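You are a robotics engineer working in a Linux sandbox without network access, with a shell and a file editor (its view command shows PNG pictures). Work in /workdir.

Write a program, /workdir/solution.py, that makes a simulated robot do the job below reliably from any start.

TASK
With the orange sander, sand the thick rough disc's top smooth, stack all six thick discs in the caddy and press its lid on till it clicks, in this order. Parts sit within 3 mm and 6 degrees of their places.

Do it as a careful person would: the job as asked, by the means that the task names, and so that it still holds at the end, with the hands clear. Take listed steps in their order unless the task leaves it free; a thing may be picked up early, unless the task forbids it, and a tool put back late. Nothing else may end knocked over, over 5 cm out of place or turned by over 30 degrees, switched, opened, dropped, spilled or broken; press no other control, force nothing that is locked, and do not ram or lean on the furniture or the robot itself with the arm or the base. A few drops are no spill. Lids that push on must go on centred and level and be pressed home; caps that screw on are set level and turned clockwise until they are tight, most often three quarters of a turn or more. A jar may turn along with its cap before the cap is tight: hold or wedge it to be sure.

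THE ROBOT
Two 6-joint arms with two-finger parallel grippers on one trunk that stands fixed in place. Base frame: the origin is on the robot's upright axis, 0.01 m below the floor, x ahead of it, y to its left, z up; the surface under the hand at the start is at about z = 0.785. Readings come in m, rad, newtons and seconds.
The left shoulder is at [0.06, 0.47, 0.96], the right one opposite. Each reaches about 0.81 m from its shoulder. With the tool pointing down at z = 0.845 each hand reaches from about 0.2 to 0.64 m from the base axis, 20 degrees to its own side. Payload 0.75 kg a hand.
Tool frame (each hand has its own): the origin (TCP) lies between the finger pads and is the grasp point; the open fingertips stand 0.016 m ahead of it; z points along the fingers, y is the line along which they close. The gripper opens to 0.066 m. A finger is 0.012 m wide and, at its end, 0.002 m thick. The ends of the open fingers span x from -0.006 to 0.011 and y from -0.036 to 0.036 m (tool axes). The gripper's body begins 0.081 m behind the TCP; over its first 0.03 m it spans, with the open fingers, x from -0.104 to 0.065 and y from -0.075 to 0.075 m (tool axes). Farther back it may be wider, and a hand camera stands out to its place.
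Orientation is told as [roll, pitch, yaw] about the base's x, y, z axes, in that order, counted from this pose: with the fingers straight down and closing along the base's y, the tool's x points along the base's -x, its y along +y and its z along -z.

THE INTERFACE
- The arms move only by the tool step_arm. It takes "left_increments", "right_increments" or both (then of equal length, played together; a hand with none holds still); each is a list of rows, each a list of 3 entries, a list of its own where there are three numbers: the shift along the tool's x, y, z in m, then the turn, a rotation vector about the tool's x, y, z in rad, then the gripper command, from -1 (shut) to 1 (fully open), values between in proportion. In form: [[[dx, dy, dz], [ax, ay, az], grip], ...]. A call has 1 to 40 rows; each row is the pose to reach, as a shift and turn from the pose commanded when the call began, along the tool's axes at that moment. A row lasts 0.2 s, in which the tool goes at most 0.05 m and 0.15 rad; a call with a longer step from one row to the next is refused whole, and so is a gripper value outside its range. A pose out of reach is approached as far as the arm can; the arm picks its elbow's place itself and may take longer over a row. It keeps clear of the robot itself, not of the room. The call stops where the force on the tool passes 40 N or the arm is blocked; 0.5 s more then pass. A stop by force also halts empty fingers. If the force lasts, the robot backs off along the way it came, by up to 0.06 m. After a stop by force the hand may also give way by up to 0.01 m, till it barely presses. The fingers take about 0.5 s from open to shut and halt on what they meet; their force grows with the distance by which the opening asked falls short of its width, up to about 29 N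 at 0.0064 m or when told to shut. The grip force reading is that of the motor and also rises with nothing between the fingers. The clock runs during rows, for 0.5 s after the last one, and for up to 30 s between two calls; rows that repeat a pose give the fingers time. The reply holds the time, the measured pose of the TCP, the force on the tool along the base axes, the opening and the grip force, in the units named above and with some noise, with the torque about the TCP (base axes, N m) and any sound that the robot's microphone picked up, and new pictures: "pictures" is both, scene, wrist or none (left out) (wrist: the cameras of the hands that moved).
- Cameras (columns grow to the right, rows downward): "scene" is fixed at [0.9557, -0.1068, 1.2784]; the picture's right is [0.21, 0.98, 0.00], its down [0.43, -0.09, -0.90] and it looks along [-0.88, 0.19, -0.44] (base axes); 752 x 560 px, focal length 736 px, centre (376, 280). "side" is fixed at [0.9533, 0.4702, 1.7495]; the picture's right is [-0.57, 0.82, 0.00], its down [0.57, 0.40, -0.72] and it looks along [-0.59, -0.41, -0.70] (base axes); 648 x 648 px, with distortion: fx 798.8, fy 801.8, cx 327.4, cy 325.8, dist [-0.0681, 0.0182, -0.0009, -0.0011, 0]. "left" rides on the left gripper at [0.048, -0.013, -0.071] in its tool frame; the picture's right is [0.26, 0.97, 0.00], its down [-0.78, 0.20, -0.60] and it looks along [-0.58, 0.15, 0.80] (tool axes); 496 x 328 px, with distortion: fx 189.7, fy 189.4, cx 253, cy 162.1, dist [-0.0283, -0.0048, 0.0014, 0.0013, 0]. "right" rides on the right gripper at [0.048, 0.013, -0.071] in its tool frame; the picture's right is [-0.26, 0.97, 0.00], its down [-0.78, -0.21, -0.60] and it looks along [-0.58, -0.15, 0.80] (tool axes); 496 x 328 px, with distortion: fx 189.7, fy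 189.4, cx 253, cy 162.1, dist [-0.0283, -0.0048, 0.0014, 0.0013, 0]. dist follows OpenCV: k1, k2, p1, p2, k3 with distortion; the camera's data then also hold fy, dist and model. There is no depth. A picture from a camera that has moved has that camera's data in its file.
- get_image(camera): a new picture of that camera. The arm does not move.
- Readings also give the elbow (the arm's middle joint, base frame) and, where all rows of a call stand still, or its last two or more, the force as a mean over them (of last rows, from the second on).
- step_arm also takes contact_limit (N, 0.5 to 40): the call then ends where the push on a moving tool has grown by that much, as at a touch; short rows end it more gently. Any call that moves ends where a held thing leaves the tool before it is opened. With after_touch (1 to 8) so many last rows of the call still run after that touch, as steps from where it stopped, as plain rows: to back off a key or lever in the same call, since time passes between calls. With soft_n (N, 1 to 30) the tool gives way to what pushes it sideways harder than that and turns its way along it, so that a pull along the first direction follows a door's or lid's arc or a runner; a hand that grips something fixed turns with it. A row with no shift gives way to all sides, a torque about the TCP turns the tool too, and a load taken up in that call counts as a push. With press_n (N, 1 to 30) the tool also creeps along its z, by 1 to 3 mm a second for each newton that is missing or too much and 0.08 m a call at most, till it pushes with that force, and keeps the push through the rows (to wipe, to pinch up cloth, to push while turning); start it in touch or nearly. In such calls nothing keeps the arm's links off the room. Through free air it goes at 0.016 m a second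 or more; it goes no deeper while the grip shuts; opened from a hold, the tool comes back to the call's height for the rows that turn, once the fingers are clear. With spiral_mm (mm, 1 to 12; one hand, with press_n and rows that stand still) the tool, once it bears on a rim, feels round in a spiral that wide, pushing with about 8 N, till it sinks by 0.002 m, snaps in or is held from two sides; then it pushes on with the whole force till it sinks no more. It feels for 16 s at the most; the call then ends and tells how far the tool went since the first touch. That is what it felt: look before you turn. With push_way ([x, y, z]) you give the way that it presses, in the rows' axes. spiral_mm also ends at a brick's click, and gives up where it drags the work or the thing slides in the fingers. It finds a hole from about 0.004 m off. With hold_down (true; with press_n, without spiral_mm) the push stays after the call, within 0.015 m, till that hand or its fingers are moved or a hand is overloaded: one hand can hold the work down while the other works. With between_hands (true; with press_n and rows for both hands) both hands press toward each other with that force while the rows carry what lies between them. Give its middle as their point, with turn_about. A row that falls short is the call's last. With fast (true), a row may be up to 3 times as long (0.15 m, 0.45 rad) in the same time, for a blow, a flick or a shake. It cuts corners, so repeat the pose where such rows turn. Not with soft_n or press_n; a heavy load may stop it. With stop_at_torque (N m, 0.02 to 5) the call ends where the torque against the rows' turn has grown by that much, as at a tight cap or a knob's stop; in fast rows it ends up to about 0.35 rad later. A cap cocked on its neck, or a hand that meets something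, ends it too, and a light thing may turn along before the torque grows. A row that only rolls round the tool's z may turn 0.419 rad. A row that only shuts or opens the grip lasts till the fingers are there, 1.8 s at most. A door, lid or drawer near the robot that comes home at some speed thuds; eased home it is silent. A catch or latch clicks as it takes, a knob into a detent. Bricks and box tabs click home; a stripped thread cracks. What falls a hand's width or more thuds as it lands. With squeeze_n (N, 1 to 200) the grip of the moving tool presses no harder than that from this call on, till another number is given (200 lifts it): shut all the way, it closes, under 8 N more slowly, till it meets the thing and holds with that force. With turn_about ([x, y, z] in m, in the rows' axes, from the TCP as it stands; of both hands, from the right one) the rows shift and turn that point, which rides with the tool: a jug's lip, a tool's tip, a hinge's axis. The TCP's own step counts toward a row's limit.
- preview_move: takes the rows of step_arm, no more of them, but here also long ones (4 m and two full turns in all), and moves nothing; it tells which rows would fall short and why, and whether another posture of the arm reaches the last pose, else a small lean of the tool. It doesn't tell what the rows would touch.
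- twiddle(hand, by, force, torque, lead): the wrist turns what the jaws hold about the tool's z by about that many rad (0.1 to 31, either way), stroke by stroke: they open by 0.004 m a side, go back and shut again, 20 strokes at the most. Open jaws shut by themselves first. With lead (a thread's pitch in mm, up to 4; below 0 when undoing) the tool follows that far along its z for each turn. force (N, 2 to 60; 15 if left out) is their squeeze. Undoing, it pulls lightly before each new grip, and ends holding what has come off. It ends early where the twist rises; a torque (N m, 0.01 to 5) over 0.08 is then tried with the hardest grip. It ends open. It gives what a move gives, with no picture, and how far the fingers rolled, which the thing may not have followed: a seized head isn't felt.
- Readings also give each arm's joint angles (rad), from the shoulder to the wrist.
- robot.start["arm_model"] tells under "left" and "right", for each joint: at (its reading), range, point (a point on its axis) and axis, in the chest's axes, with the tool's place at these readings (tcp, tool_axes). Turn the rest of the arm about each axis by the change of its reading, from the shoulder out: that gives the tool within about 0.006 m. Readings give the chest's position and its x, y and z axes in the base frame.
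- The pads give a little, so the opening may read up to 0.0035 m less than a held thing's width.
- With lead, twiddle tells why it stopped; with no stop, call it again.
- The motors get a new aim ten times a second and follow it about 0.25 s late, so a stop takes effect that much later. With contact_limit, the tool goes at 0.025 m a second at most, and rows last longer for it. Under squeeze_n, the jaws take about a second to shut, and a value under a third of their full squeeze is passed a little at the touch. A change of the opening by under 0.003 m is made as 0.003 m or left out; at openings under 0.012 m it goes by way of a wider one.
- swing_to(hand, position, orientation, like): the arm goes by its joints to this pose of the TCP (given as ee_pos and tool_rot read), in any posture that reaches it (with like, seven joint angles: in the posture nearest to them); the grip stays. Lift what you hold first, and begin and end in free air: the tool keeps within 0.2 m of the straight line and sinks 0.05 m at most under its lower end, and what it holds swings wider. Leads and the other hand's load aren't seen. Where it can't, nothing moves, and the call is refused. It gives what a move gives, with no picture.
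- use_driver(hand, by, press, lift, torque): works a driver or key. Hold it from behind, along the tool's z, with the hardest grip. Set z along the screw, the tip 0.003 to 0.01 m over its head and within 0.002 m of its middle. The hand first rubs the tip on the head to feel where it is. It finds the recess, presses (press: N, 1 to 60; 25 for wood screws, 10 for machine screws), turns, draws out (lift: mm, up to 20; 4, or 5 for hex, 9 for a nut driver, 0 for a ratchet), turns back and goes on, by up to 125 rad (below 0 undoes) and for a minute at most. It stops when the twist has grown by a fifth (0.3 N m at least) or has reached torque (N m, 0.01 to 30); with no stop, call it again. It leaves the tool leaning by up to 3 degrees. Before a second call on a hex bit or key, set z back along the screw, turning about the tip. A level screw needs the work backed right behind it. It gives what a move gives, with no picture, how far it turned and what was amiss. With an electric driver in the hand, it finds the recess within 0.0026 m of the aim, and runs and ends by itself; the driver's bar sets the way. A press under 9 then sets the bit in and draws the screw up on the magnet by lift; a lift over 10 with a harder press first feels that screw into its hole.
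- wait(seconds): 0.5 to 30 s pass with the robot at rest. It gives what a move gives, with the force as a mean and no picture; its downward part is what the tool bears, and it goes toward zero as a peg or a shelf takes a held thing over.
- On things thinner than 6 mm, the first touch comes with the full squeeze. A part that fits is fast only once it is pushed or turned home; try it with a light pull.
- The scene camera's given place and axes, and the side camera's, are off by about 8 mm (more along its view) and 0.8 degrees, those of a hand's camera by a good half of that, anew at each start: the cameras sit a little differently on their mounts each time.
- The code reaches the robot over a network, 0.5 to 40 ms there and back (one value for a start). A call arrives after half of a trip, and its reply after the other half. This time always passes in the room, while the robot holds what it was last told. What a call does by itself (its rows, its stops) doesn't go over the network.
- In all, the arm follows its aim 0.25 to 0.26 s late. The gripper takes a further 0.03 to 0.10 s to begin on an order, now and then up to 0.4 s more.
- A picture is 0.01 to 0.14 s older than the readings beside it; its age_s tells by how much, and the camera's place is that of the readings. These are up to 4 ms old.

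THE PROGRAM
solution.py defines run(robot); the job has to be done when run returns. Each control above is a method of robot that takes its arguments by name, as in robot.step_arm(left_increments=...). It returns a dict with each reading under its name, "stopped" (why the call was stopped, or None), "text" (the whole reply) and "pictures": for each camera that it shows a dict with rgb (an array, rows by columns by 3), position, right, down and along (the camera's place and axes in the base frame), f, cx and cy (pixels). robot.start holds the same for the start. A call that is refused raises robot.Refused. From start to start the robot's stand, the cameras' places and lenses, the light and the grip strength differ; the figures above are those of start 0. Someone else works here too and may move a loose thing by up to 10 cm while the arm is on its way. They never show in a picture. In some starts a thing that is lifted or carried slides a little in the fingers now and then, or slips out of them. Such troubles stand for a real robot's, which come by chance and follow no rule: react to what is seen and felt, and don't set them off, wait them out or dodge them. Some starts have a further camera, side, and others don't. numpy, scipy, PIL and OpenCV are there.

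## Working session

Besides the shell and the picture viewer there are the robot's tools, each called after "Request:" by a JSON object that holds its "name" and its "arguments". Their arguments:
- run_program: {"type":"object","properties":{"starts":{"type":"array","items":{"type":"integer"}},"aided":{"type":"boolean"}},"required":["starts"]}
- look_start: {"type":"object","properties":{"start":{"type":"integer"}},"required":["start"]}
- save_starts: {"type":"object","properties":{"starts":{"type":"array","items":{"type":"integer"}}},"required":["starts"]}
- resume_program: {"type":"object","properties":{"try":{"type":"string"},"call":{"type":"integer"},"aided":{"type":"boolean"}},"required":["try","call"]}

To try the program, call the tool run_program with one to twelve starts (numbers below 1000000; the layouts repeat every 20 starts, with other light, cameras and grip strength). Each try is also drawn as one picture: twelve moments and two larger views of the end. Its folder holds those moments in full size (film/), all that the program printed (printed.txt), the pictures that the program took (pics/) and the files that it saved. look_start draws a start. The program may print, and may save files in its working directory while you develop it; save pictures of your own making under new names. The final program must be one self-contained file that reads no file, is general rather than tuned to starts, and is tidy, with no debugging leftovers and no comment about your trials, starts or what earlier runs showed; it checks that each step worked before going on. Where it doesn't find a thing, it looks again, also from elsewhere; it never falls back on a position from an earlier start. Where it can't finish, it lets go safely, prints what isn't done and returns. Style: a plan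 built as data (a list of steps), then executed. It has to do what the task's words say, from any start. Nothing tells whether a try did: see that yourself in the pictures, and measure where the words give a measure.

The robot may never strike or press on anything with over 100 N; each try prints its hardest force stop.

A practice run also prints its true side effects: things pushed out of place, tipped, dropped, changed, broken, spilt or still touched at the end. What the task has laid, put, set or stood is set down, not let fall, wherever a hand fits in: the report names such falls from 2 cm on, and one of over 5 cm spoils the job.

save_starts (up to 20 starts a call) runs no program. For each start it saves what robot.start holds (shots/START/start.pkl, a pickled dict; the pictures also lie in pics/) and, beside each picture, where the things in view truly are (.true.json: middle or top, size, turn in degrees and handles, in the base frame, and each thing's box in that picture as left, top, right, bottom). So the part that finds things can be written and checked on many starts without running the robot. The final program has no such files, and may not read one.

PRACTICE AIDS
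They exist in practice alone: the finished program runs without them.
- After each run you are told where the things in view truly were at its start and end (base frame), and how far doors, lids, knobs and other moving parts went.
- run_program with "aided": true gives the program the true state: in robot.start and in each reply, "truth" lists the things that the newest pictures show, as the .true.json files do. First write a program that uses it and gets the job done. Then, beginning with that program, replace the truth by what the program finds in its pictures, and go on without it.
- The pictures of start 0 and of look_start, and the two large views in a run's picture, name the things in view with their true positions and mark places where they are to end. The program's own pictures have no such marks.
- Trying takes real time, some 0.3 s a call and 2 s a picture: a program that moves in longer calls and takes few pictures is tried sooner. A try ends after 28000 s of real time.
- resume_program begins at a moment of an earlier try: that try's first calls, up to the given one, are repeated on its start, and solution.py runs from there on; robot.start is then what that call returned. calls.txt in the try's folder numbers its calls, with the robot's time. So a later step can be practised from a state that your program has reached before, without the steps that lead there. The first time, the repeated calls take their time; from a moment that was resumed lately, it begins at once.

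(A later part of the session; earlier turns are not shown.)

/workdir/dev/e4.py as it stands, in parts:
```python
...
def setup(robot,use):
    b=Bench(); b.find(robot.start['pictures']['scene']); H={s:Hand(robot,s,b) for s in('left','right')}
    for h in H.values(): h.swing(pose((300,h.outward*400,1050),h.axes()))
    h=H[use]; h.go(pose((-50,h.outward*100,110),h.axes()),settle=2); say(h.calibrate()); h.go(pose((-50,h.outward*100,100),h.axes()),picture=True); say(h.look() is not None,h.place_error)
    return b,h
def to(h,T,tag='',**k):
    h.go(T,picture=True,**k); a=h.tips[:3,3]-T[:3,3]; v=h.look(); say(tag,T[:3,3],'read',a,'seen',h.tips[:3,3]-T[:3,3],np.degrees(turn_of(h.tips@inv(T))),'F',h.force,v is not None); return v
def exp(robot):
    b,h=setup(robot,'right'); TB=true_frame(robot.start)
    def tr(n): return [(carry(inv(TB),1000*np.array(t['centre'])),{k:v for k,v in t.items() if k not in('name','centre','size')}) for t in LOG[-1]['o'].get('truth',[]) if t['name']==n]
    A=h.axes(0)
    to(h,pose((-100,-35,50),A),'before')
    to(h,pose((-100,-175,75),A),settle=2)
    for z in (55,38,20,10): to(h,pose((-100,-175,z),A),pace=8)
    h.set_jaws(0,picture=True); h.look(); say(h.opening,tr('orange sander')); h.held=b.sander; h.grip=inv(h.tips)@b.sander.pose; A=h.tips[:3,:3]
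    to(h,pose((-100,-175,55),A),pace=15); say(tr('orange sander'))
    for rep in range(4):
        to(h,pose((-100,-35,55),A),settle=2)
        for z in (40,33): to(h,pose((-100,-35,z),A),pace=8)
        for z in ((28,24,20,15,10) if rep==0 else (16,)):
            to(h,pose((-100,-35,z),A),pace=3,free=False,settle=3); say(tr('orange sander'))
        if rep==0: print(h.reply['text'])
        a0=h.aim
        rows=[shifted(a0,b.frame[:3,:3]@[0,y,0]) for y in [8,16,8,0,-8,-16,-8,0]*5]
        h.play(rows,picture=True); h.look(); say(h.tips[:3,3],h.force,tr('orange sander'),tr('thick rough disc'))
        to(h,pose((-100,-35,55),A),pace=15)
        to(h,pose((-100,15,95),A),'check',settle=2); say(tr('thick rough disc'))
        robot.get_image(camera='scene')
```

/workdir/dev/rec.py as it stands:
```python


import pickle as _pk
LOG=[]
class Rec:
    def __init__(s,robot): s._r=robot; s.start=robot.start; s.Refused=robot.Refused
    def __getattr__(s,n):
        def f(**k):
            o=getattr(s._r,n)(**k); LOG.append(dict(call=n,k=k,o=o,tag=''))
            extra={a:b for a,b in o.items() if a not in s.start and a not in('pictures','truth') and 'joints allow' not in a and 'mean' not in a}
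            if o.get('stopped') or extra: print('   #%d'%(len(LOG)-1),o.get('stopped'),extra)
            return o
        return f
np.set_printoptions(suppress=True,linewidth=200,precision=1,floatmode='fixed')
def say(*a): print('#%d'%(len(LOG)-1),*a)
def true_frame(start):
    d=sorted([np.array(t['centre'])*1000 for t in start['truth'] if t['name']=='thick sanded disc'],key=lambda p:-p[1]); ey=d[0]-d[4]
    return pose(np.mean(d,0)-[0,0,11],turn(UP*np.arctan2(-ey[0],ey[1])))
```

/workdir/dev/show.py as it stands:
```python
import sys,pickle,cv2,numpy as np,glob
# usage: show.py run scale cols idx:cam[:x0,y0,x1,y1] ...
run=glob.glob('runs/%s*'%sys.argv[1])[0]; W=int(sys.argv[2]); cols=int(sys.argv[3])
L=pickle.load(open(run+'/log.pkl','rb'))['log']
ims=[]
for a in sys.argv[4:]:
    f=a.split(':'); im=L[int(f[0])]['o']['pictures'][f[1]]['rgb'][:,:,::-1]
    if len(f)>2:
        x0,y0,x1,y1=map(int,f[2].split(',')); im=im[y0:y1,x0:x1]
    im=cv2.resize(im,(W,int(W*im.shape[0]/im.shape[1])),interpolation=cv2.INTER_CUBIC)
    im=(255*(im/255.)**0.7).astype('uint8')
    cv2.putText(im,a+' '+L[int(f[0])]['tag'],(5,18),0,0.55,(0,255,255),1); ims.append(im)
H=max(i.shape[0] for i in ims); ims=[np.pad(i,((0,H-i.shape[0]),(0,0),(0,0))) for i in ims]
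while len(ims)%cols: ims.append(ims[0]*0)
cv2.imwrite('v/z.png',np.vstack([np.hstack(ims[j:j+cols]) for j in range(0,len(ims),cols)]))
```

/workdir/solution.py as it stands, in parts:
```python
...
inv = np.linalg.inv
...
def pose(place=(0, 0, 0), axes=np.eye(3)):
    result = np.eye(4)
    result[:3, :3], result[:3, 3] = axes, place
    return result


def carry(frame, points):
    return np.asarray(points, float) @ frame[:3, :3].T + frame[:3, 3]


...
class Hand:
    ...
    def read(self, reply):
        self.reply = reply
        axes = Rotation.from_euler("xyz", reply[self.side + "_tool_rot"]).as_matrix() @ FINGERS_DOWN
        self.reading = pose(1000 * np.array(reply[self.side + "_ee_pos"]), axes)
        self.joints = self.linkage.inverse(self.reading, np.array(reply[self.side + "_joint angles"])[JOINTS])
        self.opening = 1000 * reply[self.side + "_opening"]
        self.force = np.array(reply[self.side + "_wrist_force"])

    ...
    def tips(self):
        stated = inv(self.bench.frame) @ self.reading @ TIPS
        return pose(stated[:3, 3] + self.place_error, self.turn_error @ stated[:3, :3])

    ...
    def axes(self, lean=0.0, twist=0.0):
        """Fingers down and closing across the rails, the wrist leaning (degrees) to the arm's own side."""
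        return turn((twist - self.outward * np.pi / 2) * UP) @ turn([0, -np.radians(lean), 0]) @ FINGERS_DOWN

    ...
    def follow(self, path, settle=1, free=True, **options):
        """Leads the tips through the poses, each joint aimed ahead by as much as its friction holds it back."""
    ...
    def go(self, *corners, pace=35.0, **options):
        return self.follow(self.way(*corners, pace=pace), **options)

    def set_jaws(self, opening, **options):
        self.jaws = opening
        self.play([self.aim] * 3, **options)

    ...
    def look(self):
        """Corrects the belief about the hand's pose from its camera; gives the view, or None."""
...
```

Request:
{"name": "run_program", "arguments": {"starts": [5], "aided": true}}

```text
start 5: the program ran to its end; ended at 103 s after 51 calls; force stops 0; side effects: none; picture: runs/005_start5/film.png
truly, at the start (base frame, m): orange sander middle [0.313, -0.257, 0.804], turned -93.0 degrees; thick rough disc middle [0.321, -0.117, 0.803], turned -93.0 degrees; thick sanded disc middle [0.432, 0.072, 0.799], turned -93.0 degrees; thick sanded disc middle [0.428, -0.008, 0.799], turned -56.0 degrees; thick sanded disc middle [0.423, -0.088, 0.799], turned -19.0 degrees; thick sanded disc middle [0.419, -0.168, 0.799], turned 18.0 degrees; thick sanded disc middle [0.414, -0.247, 0.799], turned 55.0 degrees; caddy lid middle [0.334, 0.118, 0.802], turned -93.0 degrees; disc caddy middle [0.329, 0.023, 0.812], turned -93.0 degrees; sanding board middle [0.365, -0.084, 0.787], turned -93.0 degrees; drill battery middle [0.298, 0.3, 0.806], turned -93.0 degrees; cordless drill middle [0.39, 0.265, 0.809], turned -93.0 degrees; drill trigger middle [0.421, 0.292, 0.807], slid to -0.0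 (shut 0.0, open 0.008); wooden blank middle [0.508, -0.23, 0.772], turned -73.0 degrees; wooden blank middle [0.451, -0.419, 0.825], turned 6.0 degrees; wooden blank middle [0.439, -0.419, 0.816], turned 93.0 degrees
truly, at the end (base frame, m): orange sander middle [0.324, -0.069, 0.902], turned -93.0 degrees; thick rough disc middle [0.32, -0.117, 0.803], turned -98.0 degrees; thick sanded disc middle [0.432, 0.072, 0.799], turned -93.0 degrees; thick sanded disc middle [0.427, -0.008, 0.799], turned -56.0 degrees; thick sanded disc middle [0.423, -0.088, 0.799], turned -19.0 degrees; thick sanded disc middle [0.418, -0.168, 0.799], turned 18.0 degrees; thick sanded disc middle [0.414, -0.248, 0.799], turned 55.0 degrees; caddy lid middle [0.334, 0.117, 0.802], turned -93.0 degrees; sanding board middle [0.365, -0.085, 0.787], turned -93.0 degrees; disc caddy middle [0.329, 0.023, 0.812], turned -93.0 degrees; sanded wooden disc middle [0.511, -0.038, 0.772], turned -93.0 degrees; sanded wooden disc middle [0.516, -0.055, 0.775], turned -93.0 degrees; sanded wooden disc middle [0.518, -0.025, 0.779], turned -93.0 degrees; sanded wooden disc middle [0.534, -0.034, 0.782], turned -93.0 degrees; sanded wooden disc middle [0.534, -0.079, 0.776], turned -94.0 degrees; sanded wooden disc middle [0.527, -0.007, 0.775], turned -93.0 degrees
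truly, parts that move: drill trigger slides from 0 (shut) to 8 (open) mm: -0 at the start, -0 to -0 on the way, -0 at the end; black cash book cover turns from 0 (shut) to 175 (open) degrees: -0 at the start, -0 to -0 on the way, -0 at the end; chuck sleeve turns from 0 (shut) to 180 (open) degrees: 0 at the start, 0 to 0 on the way, 0 at the end; drill torque collar turns from 0 (shut) to 288 (open) degrees: 288 at the start, 288 to 288 on the way, 288 at the end
3 -1.8] True
#33 check [-100.0   15.0   95.0] read [-0.0 -0.6  0.3] seen [ 0.7 -0.8  0.1] [ 0.3 -0.0 -0.1] F [-1.9 -3.4 -0.6] True
#33 [(array([-100.4,  -34.9,   15.0]), {'yaw': -102.0, 'tilt': 180, 'foot_top_z': [0.8, 0.806]})]
   #34 None {'taken': ''}
#35  [-100.0  -35.0   55.0] read [-0.1 -1.7 -1.1] seen [-0.9 -1.4 -1.0] [ 0.1  0.0 -0.1] F [ 4.1  4.3 -1.7] True
#36  [-100.0  -35.0   40.0] read [ 0.2 -0.8 -0.4] seen [ 0.3 -1.2 -0.2] [-0.1 -0.0  0.0] F [-0.1  0.9  1.6] True
#37  [-100.0  -35.0   33.0] read [ 0.3 -0.2 -0.4] seen [ 0.2 -0.2 -0.5] [ 0.1 -0.2  0.0] F [1.0 0.7 1.0] True
#38  [-100.0  -35.0   16.0] read [-0.0  0.8  1.7] seen [0.3 0.9 1.7] [ 0.2 -0.1  0.1] F [-0.3 -0.2  4.1] True
#38 [(array([-99.3, -35.9,  35.0]), {'yaw': -93.0, 'tilt': 0, 'foot_top_z': [0.808, 0.839]})]
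#39 [-101.0  -38.5   14.5] [-2.4 -3.9  2.2] [(array([-101.1,  -40.0,   34.0]), {'yaw': -93.0, 'tilt': 0, 'foot_top_z': [0.806, 0.838]})] [(array([-100.4,  -33.9,   15.0]), {'yaw': -102.0, 'tilt': 180, 'foot_top_z': [0.8, 0.806]})]
#40  [-100.0  -35.0   55.0] read [-0.1  0.7 -0.2] seen [-0.1  1.2 -0.3] [-0.0  0.1 -0.0] F [-0.4 -0.5 -1.6] True
#41 check [-100.0   15.0   95.0] read [-0.5 -0.5  0.7] seen [-0.2 -0.8 -1.5] [ 0.3 -0.7 -0.1] F [-2.6 -4.1 -1.0] True
#41 [(array([-101.4,  -35.0,   15.0]), {'yaw': -101.0, 'tilt': 180, 'foot_top_z': [0.8, 0.806]})]
   #42 None {'taken': ''}
#43  [-100.0  -35.0   55.0] read [-1.0  1.2  0.7] seen [-1.3  1.6  3.1] [-0.2  0.4 -0.0] F [ 2.0  4.2 -1.3] True
#44  [-100.0  -35.0   40.0] read [-0.4 -0.2 -0.7] seen [-0.0 -0.3 -0.6] [-0.4  0.3 -0.1] F [1.6 0.1 1.6] True
#45  [-100.0  -35.0   33.0] read [ 0.5 -0.3  0.1] seen [ 0.4 -0.3 -0.2] [ 0.1 -0.1 -0.1] F [-0.2  0.5  0.7] True
#46  [-100.0  -35.0   16.0] read [ 0.9 -1.0  1.4] seen [ 0.7 -0.8  1.6] [ 0.2 -0.1 -0.1] F [ 0.0 -0.1  6.6] True
#46 [(array([-99.3, -36.9,  37.0]), {'yaw': -93.0, 'tilt': 0, 'foot_top_z': [0.809, 0.84]})]
#47 [-98.5 -39.9  17.5] [-3.3 -5.8  8.4] [(array([-99.1, -40.8,  37.0]), {'yaw': -93.0, 'tilt': 0, 'foot_top_z': [0.809, 0.84]})] [(array([-101.4,  -35.0,   17.0]), {'yaw': -98.0, 'tilt': 176, 'foot_top_z': [0.8, 0.809]})]
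#48  [-100.0  -35.0   55.0] read [-0.7  0.9  1.1] seen [-0.5  1.0  0.6] [-0.1 -0.1  0.2] F [ 0.0 -0.8 -2.3] True
#49 check [-100.0   15.0   95.0] read [-0.5 -0.8 -0.7] seen [-0.1 -0.9 -1.7] [-0.1 -0.1 -0.2] F [-2.5 -3.7 -0.7] True
#49 [(array([-101.4,  -35.0,   15.0]), {'yaw': -98.0, 'tilt': 180, 'foot_top_z': [0.8, 0.806]})]
   #50 None {'taken': ''}
```

```bash
cd /workdir; head -75 runs/005_start5/printed.txt | grep -v "^left\|^chest" | sed "s/'foot_top_z.*//" | cut -c1-200; python3 dev/show.py 005 480 4 7:right:190,60,310,160 25:right:190,0,310,100 33:right:190,0,310,100 49:right:190,0,310,100 7:right 25:right 26:scene:290,380,400,450 50:scene:290,380,400,450
```

```text
#5 True
#6 True [ 2.5 -6.4 -3.6]
#7 before [-100.0  -35.0   50.0] read [-0.9 -0.6 -0.0] seen [-0.2 -1.1 -0.7] [ 0.1 -0.2 -0.0] F [-2.9 -3.5  1.2] True
#8  [-100.0 -175.0   75.0] read [-0.5 -0.7  0.6] seen [-1.9  0.2  0.8] [0.1 0.0 0.1] F [2.2 1.6 0.7] True
#9  [-100.0 -175.0   55.0] read [-1.0 -0.1 -1.0] seen [-1.1  0.0 -0.7] [-0.1  0.3  0.1] F [1.1 0.3 2.1] True
#10  [-100.0 -175.0   38.0] read [ 0.2 -0.6 -0.3] seen [ 0.0 -0.7 -0.3] [ 0.0  0.1 -0.2] F [0.2 1.3 2.2] True
#11  [-100.0 -175.0   20.0] read [ 0.6  0.4 -0.9] seen [ 0.6  0.1 -0.7] [-0.0  0.1 -0.1] F [ 1.3 -0.6  1.5] True
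#12  [-100.0 -175.0   10.0] read [-0.7 -0.3 -0.5] seen [-0.8  0.1 -0.7] [-0.1  0.1  0.1] F [ 0.2 -0.3  1.5] True
#13 50.6 [(array([-100.5, -175.1,   16.0]), {'yaw': -93.0, 'tilt': 0, 
#14  [-100.0 -175.0   55.0] read [ 1.1 -0.4  0.2] seen [ 1.6 -0.8 -0.2] [ 0.1 -0.2  0.2] F [-0.1 -0.2 -1.5] True
#14 [(array([ -98.5, -175.0,   62.0]), {'yaw': -93.0, 'tilt': 0, 
#15  [-100.0  -35.0   55.0] read [ 0.3  0.4 -0.5] seen [ 1.4  0.1 -0.6] [-0.5 -0.5 -0.0] F [-2.0 -2.8 -0.8] True
#16  [-100.0  -35.0   40.0] read [-0.0 -0.3 -0.4] seen [-0.3 -0.2 -0.1] [ 0.0 -0.1  0.1] F [-0.3  0.7  0.8] True
#17  [-100.0  -35.0   33.0] read [0.2 0.3 0.4] seen [ 0.5 -0.0  0.4] [ 0.1 -0.1  0.1] F [0.3 0.1 0.7] True
#18  [-100.0  -35.0   28.0] read [ 0.5 -0.0  1.0] seen [0.5 0.1 0.6] [ 0.0 -0.1  0.1] F [0.7 0.3 1.5] True
#18 [(array([-99.4, -34.9,  36.0]), {'yaw': -93.0, 'tilt': 0, 
#19  [-100.0  -35.0   24.0] read [ 0.5 -0.3  2.4] seen [ 0.3 -0.3  2.5] [ 0.1 -0.1  0.1] F [ 0.0 -0.4  5.3] True
#19 [(array([-99.4, -34.9,  34.0]), {'yaw': -93.0, 'tilt': 0, 
#20  [-100.0  -35.0   20.0] read [0.6 0.2 6.4] seen [0.5 0.1 6.3] [ 0.4  0.0 -0.2] F [-0.7 -0.3 10.4] True
#20 [(array([-99.4, -34.9,  33.0]), {'yaw': -94.0, 'tilt': 0, 
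#21  [-100.0  -35.0   15.0] read [ 0.9  1.6 10.7] seen [ 0.9  1.6 11.0] [ 0.7 -0.4 -0.3] F [-2.4 -3.6 16.2] True
#21 [(array([-99.5, -32.9,  33.0]), {'yaw': -93.0, 'tilt': 0, 
#22  [-100.0  -35.0   10.0] read [ 1.1  2.5 14.6] seen [ 1.0  2.4 14.6] [ 1.0 -0.6 -0.0] F [-2.6 -4.6 20.4] True
#22 [(array([-98.5, -32.8,  33.0]), {'yaw': -93.0, 'tilt': 1, 
time: 38.5
right_ee_pos: [0.3214, -0.1085, 0.8293]
right_tool_rot: [-0.012, -0.039, 1.468]
right_wrist_force: [-2.6, -4.6, 20.4]
right_mean force: [-3.52, -5.02, 19.57]
right_moment: [-0.19, 0.21, -0.02]
right_opening: 0.0506
right_gripper_force: 23.3
right_joint angles: [0.941, 0.478, 0.0, 1.695, 0.01, 0.93, -0.534]
right_elbow: [0.173, -0.316, 1.199]
right joints allow a turn about the tool's z of: [3.491, -2.443]
#23 [-99.8 -36.9  17.9] [-5.0 -8.0 15.3] [(array([-99.2, -38.8,  33.0]), {'yaw': -93.0, 'tilt': 1, 
#24  [-100.0  -35.0   55.0] read [-1.1  0.1 -0.4] seen [-0.9  0.8 -0.6] [-0.3  0.1 -0.2] F [ 0.2 -0.6 -2.5] True
#25 check [-100.0   15.0   95.0] read [-0.8  0.0  1.3] seen [-0.3 -0.3  1.1] [ 0.2 -0.2 -0.2] F [-2.6 -4.9 -1.2] True
#25 [(array([-100.4,  -34.9,   15.0]), {'yaw': -95.0, 'tilt': 180, 
   #26 None {'taken': ''}
#27  [-100.0  -35.0   55.0] read [-0.1  0.5  0.7] seen [-0.6  0.9  1.2] [-0.1  0.5 -0.1] F [ 2.7  4.1 -0.7] True
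#28  [-100.0  -35.0   40.0] read [ 0.2  0.2 -0.4] seen [ 0.3 -0.2 -0.3] [-0.1  0.2  0.0] F [0.3 0.3 0.5] True
#29  [-100.0  -35.0   33.0] read [-0.3  0.2  0.4] seen [-0.2  0.3  0.3] [-0.1  0.1 -0.1] F [0.3 1.1 0.6] True
#30  [-100.0  -35.0   16.0] read [0.0 0.5 2.3] seen [0.1 0.3 2.2] [ 0.1 -0.1  0.2] F [ 0.0 -1.2  8.3] True
#30 [(array([-99.3, -36.9,  34.0]), {'yaw': -93.0, 'tilt': 1, 
#31 [-100.5  -40.0   15.8] [-2.7 -5.6  6.0] [(array([-100.0,  -41.9,   34.0]), {'yaw': -93.0, 'tilt': 0, 
#32  [-100.0  -35.0   55.0] read [0.7 0.2 0.2] seen [0.7 0.9 0.2] [ 0.0 -0.2  0.3] F [ 0.4  0.3 -1.8] True
#33 check [-100.0   15.0   95.0] read [-0.0 -0.6  0.3] seen [ 0.7 -0.8  0.1] [ 0.3 -0.0 -0.1] F [-1.9 -3.4 -0.6] True
#33 [(array([-100.4,  -34.9,   15.0]), {'yaw': -102.0, 'tilt': 180, 
   #34 None {'taken': ''}
#35  [-100.0  -35.0   55.0] read [-0.1 -1.7 -1.1] seen [-0.9 -1.4 -1.0] [ 0.1  0.0 -0.1] F [ 4.1  4.3 -1.7] True
#36  [-100.0  -35.0   40.0] read [ 0.2 -0.8 -0.4] seen [ 0.3 -1.2 -0.2] [-0.1 -0.0  0.0] F [-0.1  0.9  1.6] True
#37  [-100.0  -35.0   33.0] read [ 0.3 -0.2 -0.4] seen [ 0.2 -0.2 -0.5] [ 0.1 -0.2  0.0] F [1.0 0.7 1.0] True
#38  [-100.0  -35.0   16.0] read [-0.0  0.8  1.7] seen [0.3 0.9 1.7] [ 0.2 -0.1  0.1] F [-0.3 -0.2  4.1] True
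#38 [(array([-99.3, -35.9,  35.0]), {'yaw': -93.0, 'tilt': 0, 
#39 [-101.0  -38.5   14.5] [-2.4 -3.9  2.2] [(array([-101.1,  -40.0,   34.0]), {'yaw': -93.0, 'tilt': 0, 
#40  [-100.0  -35.0   55.0] read [-0.1  0.7 -0.2] seen [-0.1  1.2 -0.3] [-0.0  0.1 -0.0] F [-0.4 -0.5 -1.6] True
#41 check [-100.0   15.0   95.0] read [-0.5 -0.5  0.7] seen [-0.2 -0.8 -1.5] [ 0.3 -0.7 -0.1] F [-2.6 -4.1 -1.0] True
#41 [(array([-101.4,  -35.0,   15.0]), {'yaw': -101.0, 'tilt': 180, 
   #42 None {'taken': ''}
#43  [-100.0  -35.0   55.0] read [-1.0  1.2  0.7] seen [-1.3  1.6  3.1] [-0.2  0.4 -0.0] F [ 2.0  4.2 -1.3] True
#44  [-100.0  -35.0   40.0] read [-0.4 -0.2 -0.7] seen [-0.0 -0.3 -0.6] [-0.4  0.3 -0.1] F [1.6 0.1 1.6] True
#45  [-100.0  -35.0   33.0] read [ 0.5 -0.3  0.1] seen [ 0.4 -0.3 -0.2] [ 0.1 -0.1 -0.1] F [-0.2  0.5  0.7] True
#46  [-100.0  -35.0   16.0] read [ 0.9 -1.0  1.4] seen [ 0.7 -0.8  1.6] [ 0.2 -0.1 -0.1] F [ 0.0 -0.1  6.6] True
```

View /workdir/v/z.png

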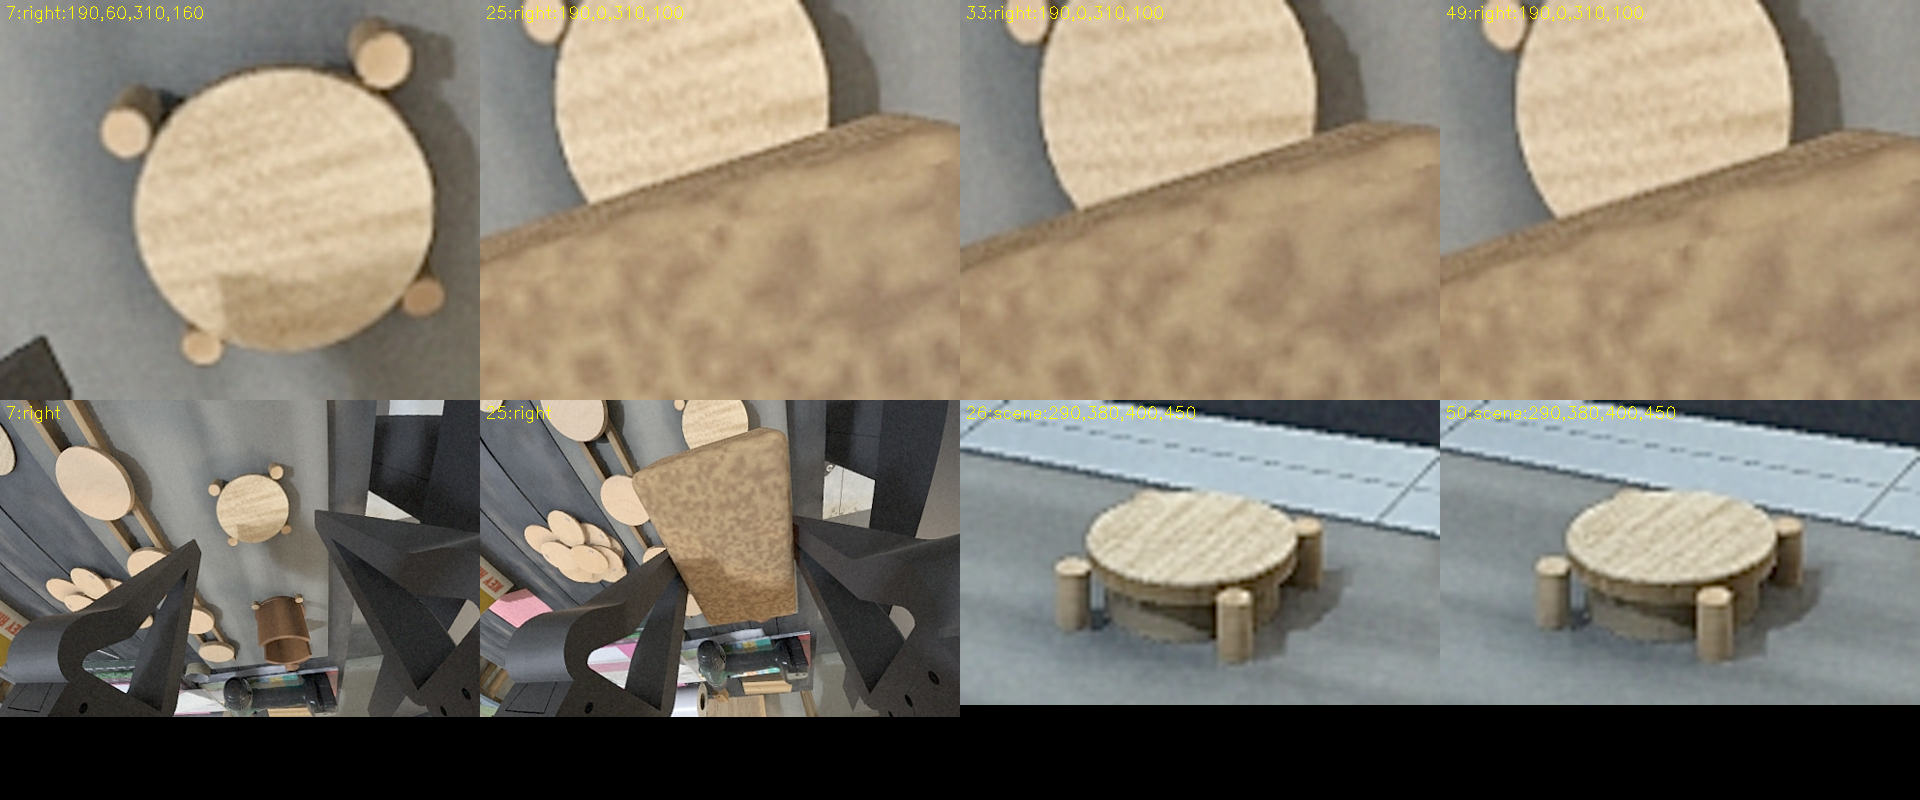

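```bash
cd /workdir; sed -i "s/ and 'mean' not in a}/ and 'mean' not in a and a!='taken'}/" dev/rec.py; python3 - <<'E'
s=open('dev/e4.py').read()
i=s.index('def exp(')
open('dev/ebase.py','w').write(s[:i]+'''def tr(n): return [(carry(inv(TB[0]),1000*np.array(t['centre'])),*[v for k,v in t.items() if k not in('name','centre','size','foot_top_z')]) for t in LOG[-1]['o'].get('truth',[]) if t['name']==n]
TB=[]
''')
E
cat > dev/e5.py <<'E'
def exp(robot):
    b,h=setup(robot,'right'); TB.append(true_frame(robot.start))
    A=h.axes(0)
    to(h,pose((-100,-175,75),A),settle=2)
    for z in (45,25,13): to(h,pose((-100,-175,z),A),pace=8)
    h.set_jaws(0,picture=True); h.look(); h.held=b.sander; h.grip=inv(h.tips)@b.sander.pose; A=h.tips[:3,:3]; gz=h.tips[2,3]
    to(h,pose((-100,-175,55),A),pace=15); say(tr('orange sander'))
    for rep in range(5):
        h.go(pose((-100,-35,55),A),settle=2,picture=True); h.look(); gz=h.tips[2,3]-(tr('orange sander')[0][0][2]-15.5)
        h.go(pose((-100,-35,18+gz+6),A),pace=8,picture=True); h.look()
        to(h,pose((-100,-35,18+gz-5),A),'press %.1f'%gz,pace=3,free=False,settle=3)
        for k in range(3):
            sg=(-1)**k
            path=[pose((-100,-35+sg*y,18+gz-5),A) for y in ([0,15,28,15,0,-15,-28,-15]*5)[:-1]]
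            h.follow(path,free=False,picture=True); h.look(); say(h.tips[:3,3],h.force,tr('orange sander'),tr('thick rough disc'))
        h.go(pose((-100,-35,18+gz-3),A),free=False)
        h.go(pose((-100,-35,60),A),pose((-100,-135,70),A),pace=15,picture=True)
        robot.get_image(camera='scene'); say('check',tr('thick rough disc'))
E
cat src/[a-d]_*.py dev/rec.py dev/ebase.py dev/e5.py > solution.py
```

```text
(no output)
```

Request:
{"name": "run_program", "arguments": {"starts": [5], "aided": true}}

```text
start 5: the program ran to its end; ended at 195 s after 58 calls; force stops 0; side effects: none; picture: runs/006_start5/film.png
truly, at the start (base frame, m): orange sander middle [0.313, -0.257, 0.804], turned -93.0 degrees; thick rough disc middle [0.321, -0.117, 0.803], turned -93.0 degrees; thick sanded disc middle [0.432, 0.072, 0.799], turned -93.0 degrees; thick sanded disc middle [0.428, -0.008, 0.799], turned -56.0 degrees; thick sanded disc middle [0.423, -0.088, 0.799], turned -19.0 degrees; thick sanded disc middle [0.419, -0.168, 0.799], turned 18.0 degrees; thick sanded disc middle [0.414, -0.247, 0.799], turned 55.0 degrees; caddy lid middle [0.334, 0.118, 0.802], turned -93.0 degrees; disc caddy middle [0.329, 0.023, 0.812], turned -93.0 degrees; sanding board middle [0.365, -0.084, 0.787], turned -93.0 degrees; drill battery middle [0.298, 0.3, 0.806], turned -93.0 degrees; cordless drill middle [0.39, 0.265, 0.809], turned -93.0 degrees; drill trigger middle [0.421, 0.292, 0.807], slid to -0.0 (shut 0.0, open 0.008); wooden blank middle [0.508, -0.23, 0.772], turned -73.0 degrees; wooden blank middle [0.451, -0.419, 0.825], turned 6.0 degrees; wooden blank middle [0.439, -0.419, 0.816], turned 93.0 degrees
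truly, at the end (base frame, m): orange sander middle [0.316, -0.217, 0.864], turned -93.0 degrees; thick rough disc middle [0.321, -0.117, 0.803], turned -107.0 degrees; thick sanded disc middle [0.432, 0.072, 0.799], turned -93.0 degrees; thick sanded disc middle [0.428, -0.008, 0.799], turned -56.0 degrees; thick sanded disc middle [0.423, -0.088, 0.799], turned -19.0 degrees; thick sanded disc middle [0.419, -0.168, 0.799], turned 18.0 degrees; thick sanded disc middle [0.414, -0.247, 0.799], turned 55.0 degrees; caddy lid middle [0.334, 0.118, 0.802], turned -93.0 degrees; sanding board middle [0.365, -0.084, 0.787], turned -93.0 degrees; wooden blank middle [0.508, -0.23, 0.772], turned -73.0 degrees; folded sandpaper middle [0.524, -0.28, 0.78], its own corners [[0.489, -0.259, 0.77], [0.49, -0.267, 0.802], [0.553, -0.257, 0.802], [0.552, -0.249, 0.77]], 53% lying open; wooden blank middle [0.415, -0.422, 0.79], turned 80.0 degrees; wooden blank middle [0.439, -0.419, 0.816], turned 93.0 degrees; disc caddy middle [0.329, 0.023, 0.812], turned -93.0 degrees; wooden blank middle [0.451, -0.419, 0.825], turned 6.0 degrees; drill battery middle [0.298, 0.3, 0.806], turned -93.0 degrees
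truly, parts that move: drill trigger slides from 0 (shut) to 8 (open) mm: -0 at the start, -0 to -0 on the way, -0 at the end; black cash book cover turns from 0 (shut) to 175 (open) degrees: -0 at the start, -0 to -0 on the way, -0 at the end; chuck sleeve turns from 0 (shut) to 180 (open) degrees: 0 at the start, 0 to 0 on the way, 0 at the end; drill torque collar turns from 0 (shut) to 288 (open) degrees: 288 at the start, 288 to 288 on the way, 288 at the end
  15.0]), -97.0, 179)]
#18 [-100.0  -59.5   29.1] [1.5 2.8 1.5] [(array([-100.0,  -58.9,   34.0]), -93.0, 0)] [(array([-100.3,  -35.9,   15.0]), -98.0, 180)]
#21 check [(array([-100.4,  -34.9,   15.0]), -98.0, 180)]
#24 press 10.9 [-100.0  -35.0   23.9] read [0.7 1.1 5.1] seen [0.4 1.2 4.9] [0.5 0.0 0.0] F [-1.4 -0.7 13.3] True
#25 [-99.2 -58.6  28.9] [2.8 4.3 1.9] [(array([-99.0, -58.9,  34.0]), -93.0, 0)] [(array([-100.3,  -35.9,   15.0]), -100.0, 180)]
#26 [-97.7  -8.0  28.4] [-2.6 -6.5  5.0] [(array([-97.9,  -7.7,  33.0]), -93.0, 1)] [(array([-100.4,  -33.9,   15.0]), -102.0, 179)]
#27 [-100.2  -59.4   28.8] [2.5 3.0 1.3] [(array([-100.0,  -58.9,   34.0]), -93.0, 0)] [(array([-100.3,  -35.9,   15.0]), -103.0, 180)]
#30 check [(array([-100.4,  -34.9,   15.0]), -103.0, 180)]
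#33 press 10.3 [-100.0  -35.0   23.3] read [0.9 1.7 5.2] seen [0.4 1.4 5.1] [ 0.2 -0.2 -0.1] F [-0.9 -0.9 16.5] True
#34 [-99.0 -58.7  28.5] [1.9 4.9 2.5] [(array([-99.0, -58.9,  34.0]), -93.0, 0)] [(array([-100.3,  -35.9,   15.0]), -103.0, 180)]
#35 [-97.6  -8.8  27.9] [-2.5 -6.4  6.0] [(array([-97.9,  -8.7,  33.0]), -93.0, 1)] [(array([-100.4,  -33.9,   15.0]), -105.0, 179)]
#36 [-100.3  -59.9   28.3] [2.5 4.2 3.1] [(array([-100.0,  -59.9,   34.0]), -93.0, 0)] [(array([-100.3,  -35.9,   15.0]), -105.0, 180)]
#39 check [(array([-100.4,  -33.9,   15.0]), -105.0, 180)]
#42 press 10.1 [-100.0  -35.0   23.1] read [0.6 0.9 5.0] seen [0.5 0.8 5.2] [ 0.0 -0.1  0.1] F [-2.0 -2.0  6.9] True
#43 [-98.6 -58.8  28.3] [2.2 4.1 2.6] [(array([-98.0, -58.8,  34.0]), -93.0, 0)] [(array([-100.3,  -35.9,   15.0]), -105.0, 180)]
#44 [-97.1  -7.7  27.8] [-3.0 -5.8  5.7] [(array([-96.9,  -7.7,  33.0]), -93.0, 1)] [(array([-100.4,  -33.9,   15.0]), -106.0, 179)]
#45 [-99.0 -59.1  28.1] [3.0 5.1 2.9] [(array([-99.0, -58.9,  34.0]), -93.0, 0)] [(array([-100.3,  -35.9,   15.0]), -106.0, 180)]
#48 check [(array([-100.4,  -33.9,   15.0]), -105.0, 180)]
#51 press 9.7 [-100.0  -35.0   22.7] read [1.0 0.7 5.1] seen [1.0 0.5 5.3] [ 0.3 -0.1  0.1] F [-0.8 -1.6  9.0] True
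#52 [-99.3 -58.5  27.9] [1.9 5.2 3.4] [(array([-99.0, -58.9,  34.0]), -93.0, 0)] [(array([-100.3,  -35.9,   15.0]), -107.0, 180)]
#53 [-97.4  -7.9  27.5] [-2.0 -5.3  5.5] [(array([-96.9,  -7.7,  33.0]), -93.0, 1)] [(array([-100.4,  -33.9,   15.0]), -106.0, 179)]
#54 [-98.3 -59.3  27.8] [2.7 5.5 1.8] [(array([-98.0, -58.8,  34.0]), -93.0, 0)] [(array([-100.3,  -35.9,   15.0]), -107.0, 180)]
#57 check [(array([-100.4,  -34.9,   15.0]), -107.0, 180)]
```

```bash
cd /workdir && ls . src dev runs && cat dev/e5.py dev/ebase.py dev/rec.py dev/show.py
```

```text
.:
dev
pics
runs
shots
solution.py
src
start0
v

dev:
e1.py
e2.py
e3.py
e4.py
e5.py
ebase.py
fing.py
geo.py
h.py
kin.py
model.py
rec.py
show.py

runs:
002_start0
003_start0
003_start1
003_start6
003_start9
004_start0
005_start5
006_start5

src:
a_geom.py
b_vision.py
c_bench.py
d_hand.py
def exp(robot):
    b,h=setup(robot,'right'); TB.append(true_frame(robot.start))
    A=h.axes(0)
    to(h,pose((-100,-175,75),A),settle=2)
    for z in (45,25,13): to(h,pose((-100,-175,z),A),pace=8)
    h.set_jaws(0,picture=True); h.look(); h.held=b.sander; h.grip=inv(h.tips)@b.sander.pose; A=h.tips[:3,:3]; gz=h.tips[2,3]
    to(h,pose((-100,-175,55),A),pace=15); say(tr('orange sander'))
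    for rep in range(5):
        h.go(pose((-100,-35,55),A),settle=2,picture=True); h.look(); gz=h.tips[2,3]-(tr('orange sander')[0][0][2]-15.5)
        h.go(pose((-100,-35,18+gz+6),A),pace=8,picture=True); h.look()
        to(h,pose((-100,-35,18+gz-5),A),'press %.1f'%gz,pace=3,free=False,settle=3)
        for k in range(3):
            sg=(-1)**k
            path=[pose((-100,-35+sg*y,18+gz-5),A) for y in ([0,15,28,15,0,-15,-28,-15]*5)[:-1]]
            h.follow(path,free=False,picture=True); h.look(); say(h.tips[:3,3],h.force,tr('orange sander'),tr('thick rough disc'))
        h.go(pose((-100,-35,18+gz-3),A),free=False)
        h.go(pose((-100,-35,60),A),pose((-100,-135,70),A),pace=15,picture=True)
        robot.get_image(camera='scene'); say('check',tr('thick rough disc'))
def run(robot):
    try: exp(Rec(robot))
    finally: _pk.dump(dict(start=robot.start,log=LOG),open('log.pkl','wb'))
def setup(robot,use):
    b=Bench(); b.find(robot.start['pictures']['scene']); H={s:Hand(robot,s,b) for s in('left','right')}
    for h in H.values(): h.swing(pose((300,h.outward*400,1050),h.axes()))
    h=H[use]; h.go(pose((-50,h.outward*100,110),h.axes()),settle=2); say(h.calibrate()); h.go(pose((-50,h.outward*100,100),h.axes()),picture=True); say(h.look() is not None,h.place_error)
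    return b,h
def to(h,T,tag='',**k):
    h.go(T,picture=True,**k); a=h.tips[:3,3]-T[:3,3]; v=h.look(); say(tag,T[:3,3],'read',a,'seen',h.tips[:3,3]-T[:3,3],np.degrees(turn_of(h.tips@inv(T))),'F',h.force,v is not None); return v
def tr(n): return [(carry(inv(TB[0]),1000*np.array(t['centre'])),*[v for k,v in t.items() if k not in('name','centre','size','foot_top_z')]) for t in LOG[-1]['o'].get('truth',[]) if t['name']==n]
TB=[]


import pickle as _pk
LOG=[]
class Rec:
    def __init__(s,robot): s._r=robot; s.start=robot.start; s.Refused=robot.Refused
    def __getattr__(s,n):
        def f(**k):
            o=getattr(s._r,n)(**k); LOG.append(dict(call=n,k=k,o=o,tag=''))
            extra={a:b for a,b in o.items() if a not in s.start and a not in('pictures','truth') and 'joints allow' not in a and 'mean' not in a and a!='taken'}
            if o.get('stopped') or extra: print('   #%d'%(len(LOG)-1),o.get('stopped'),extra)
            return o
        return f
np.set_printoptions(suppress=True,linewidth=200,precision=1,floatmode='fixed')
def say(*a): print('#%d'%(len(LOG)-1),*a)
def true_frame(start):
    d=sorted([np.array(t['centre'])*1000 for t in start['truth'] if t['name']=='thick sanded disc'],key=lambda p:-p[1]); ey=d[0]-d[4]
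    return pose(np.mean(d,0)-[0,0,11],turn(UP*np.arctan2(-ey[0],ey[1])))
import sys,pickle,cv2,numpy as np,glob
# usage: show.py run scale cols idx:cam[:x0,y0,x1,y1] ...
run=glob.glob('runs/%s*'%sys.argv[1])[0]; W=int(sys.argv[2]); cols=int(sys.argv[3])
L=pickle.load(open(run+'/log.pkl','rb'))['log']
ims=[]
for a in sys.argv[4:]:
    f=a.split(':'); im=L[int(f[0])]['o']['pictures'][f[1]]['rgb'][:,:,::-1]
    if len(f)>2:
        x0,y0,x1,y1=map(int,f[2].split(',')); im=im[y0:y1,x0:x1]
    im=cv2.resize(im,(W,int(W*im.shape[0]/im.shape[1])),interpolation=cv2.INTER_CUBIC)
    im=(255*(im/255.)**0.7).astype('uint8')
    cv2.putText(im,a+' '+L[int(f[0])]['tag'],(5,18),0,0.55,(0,255,255),1); ims.append(im)
H=max(i.shape[0] for i in ims); ims=[np.pad(i,((0,H-i.shape[0]),(0,0),(0,0))) for i in ims]
while len(ims)%cols: ims.append(ims[0]*0)
cv2.imwrite('v/z.png',np.vstack([np.hstack(ims[j:j+cols]) for j in range(0,len(ims),cols)]))
```

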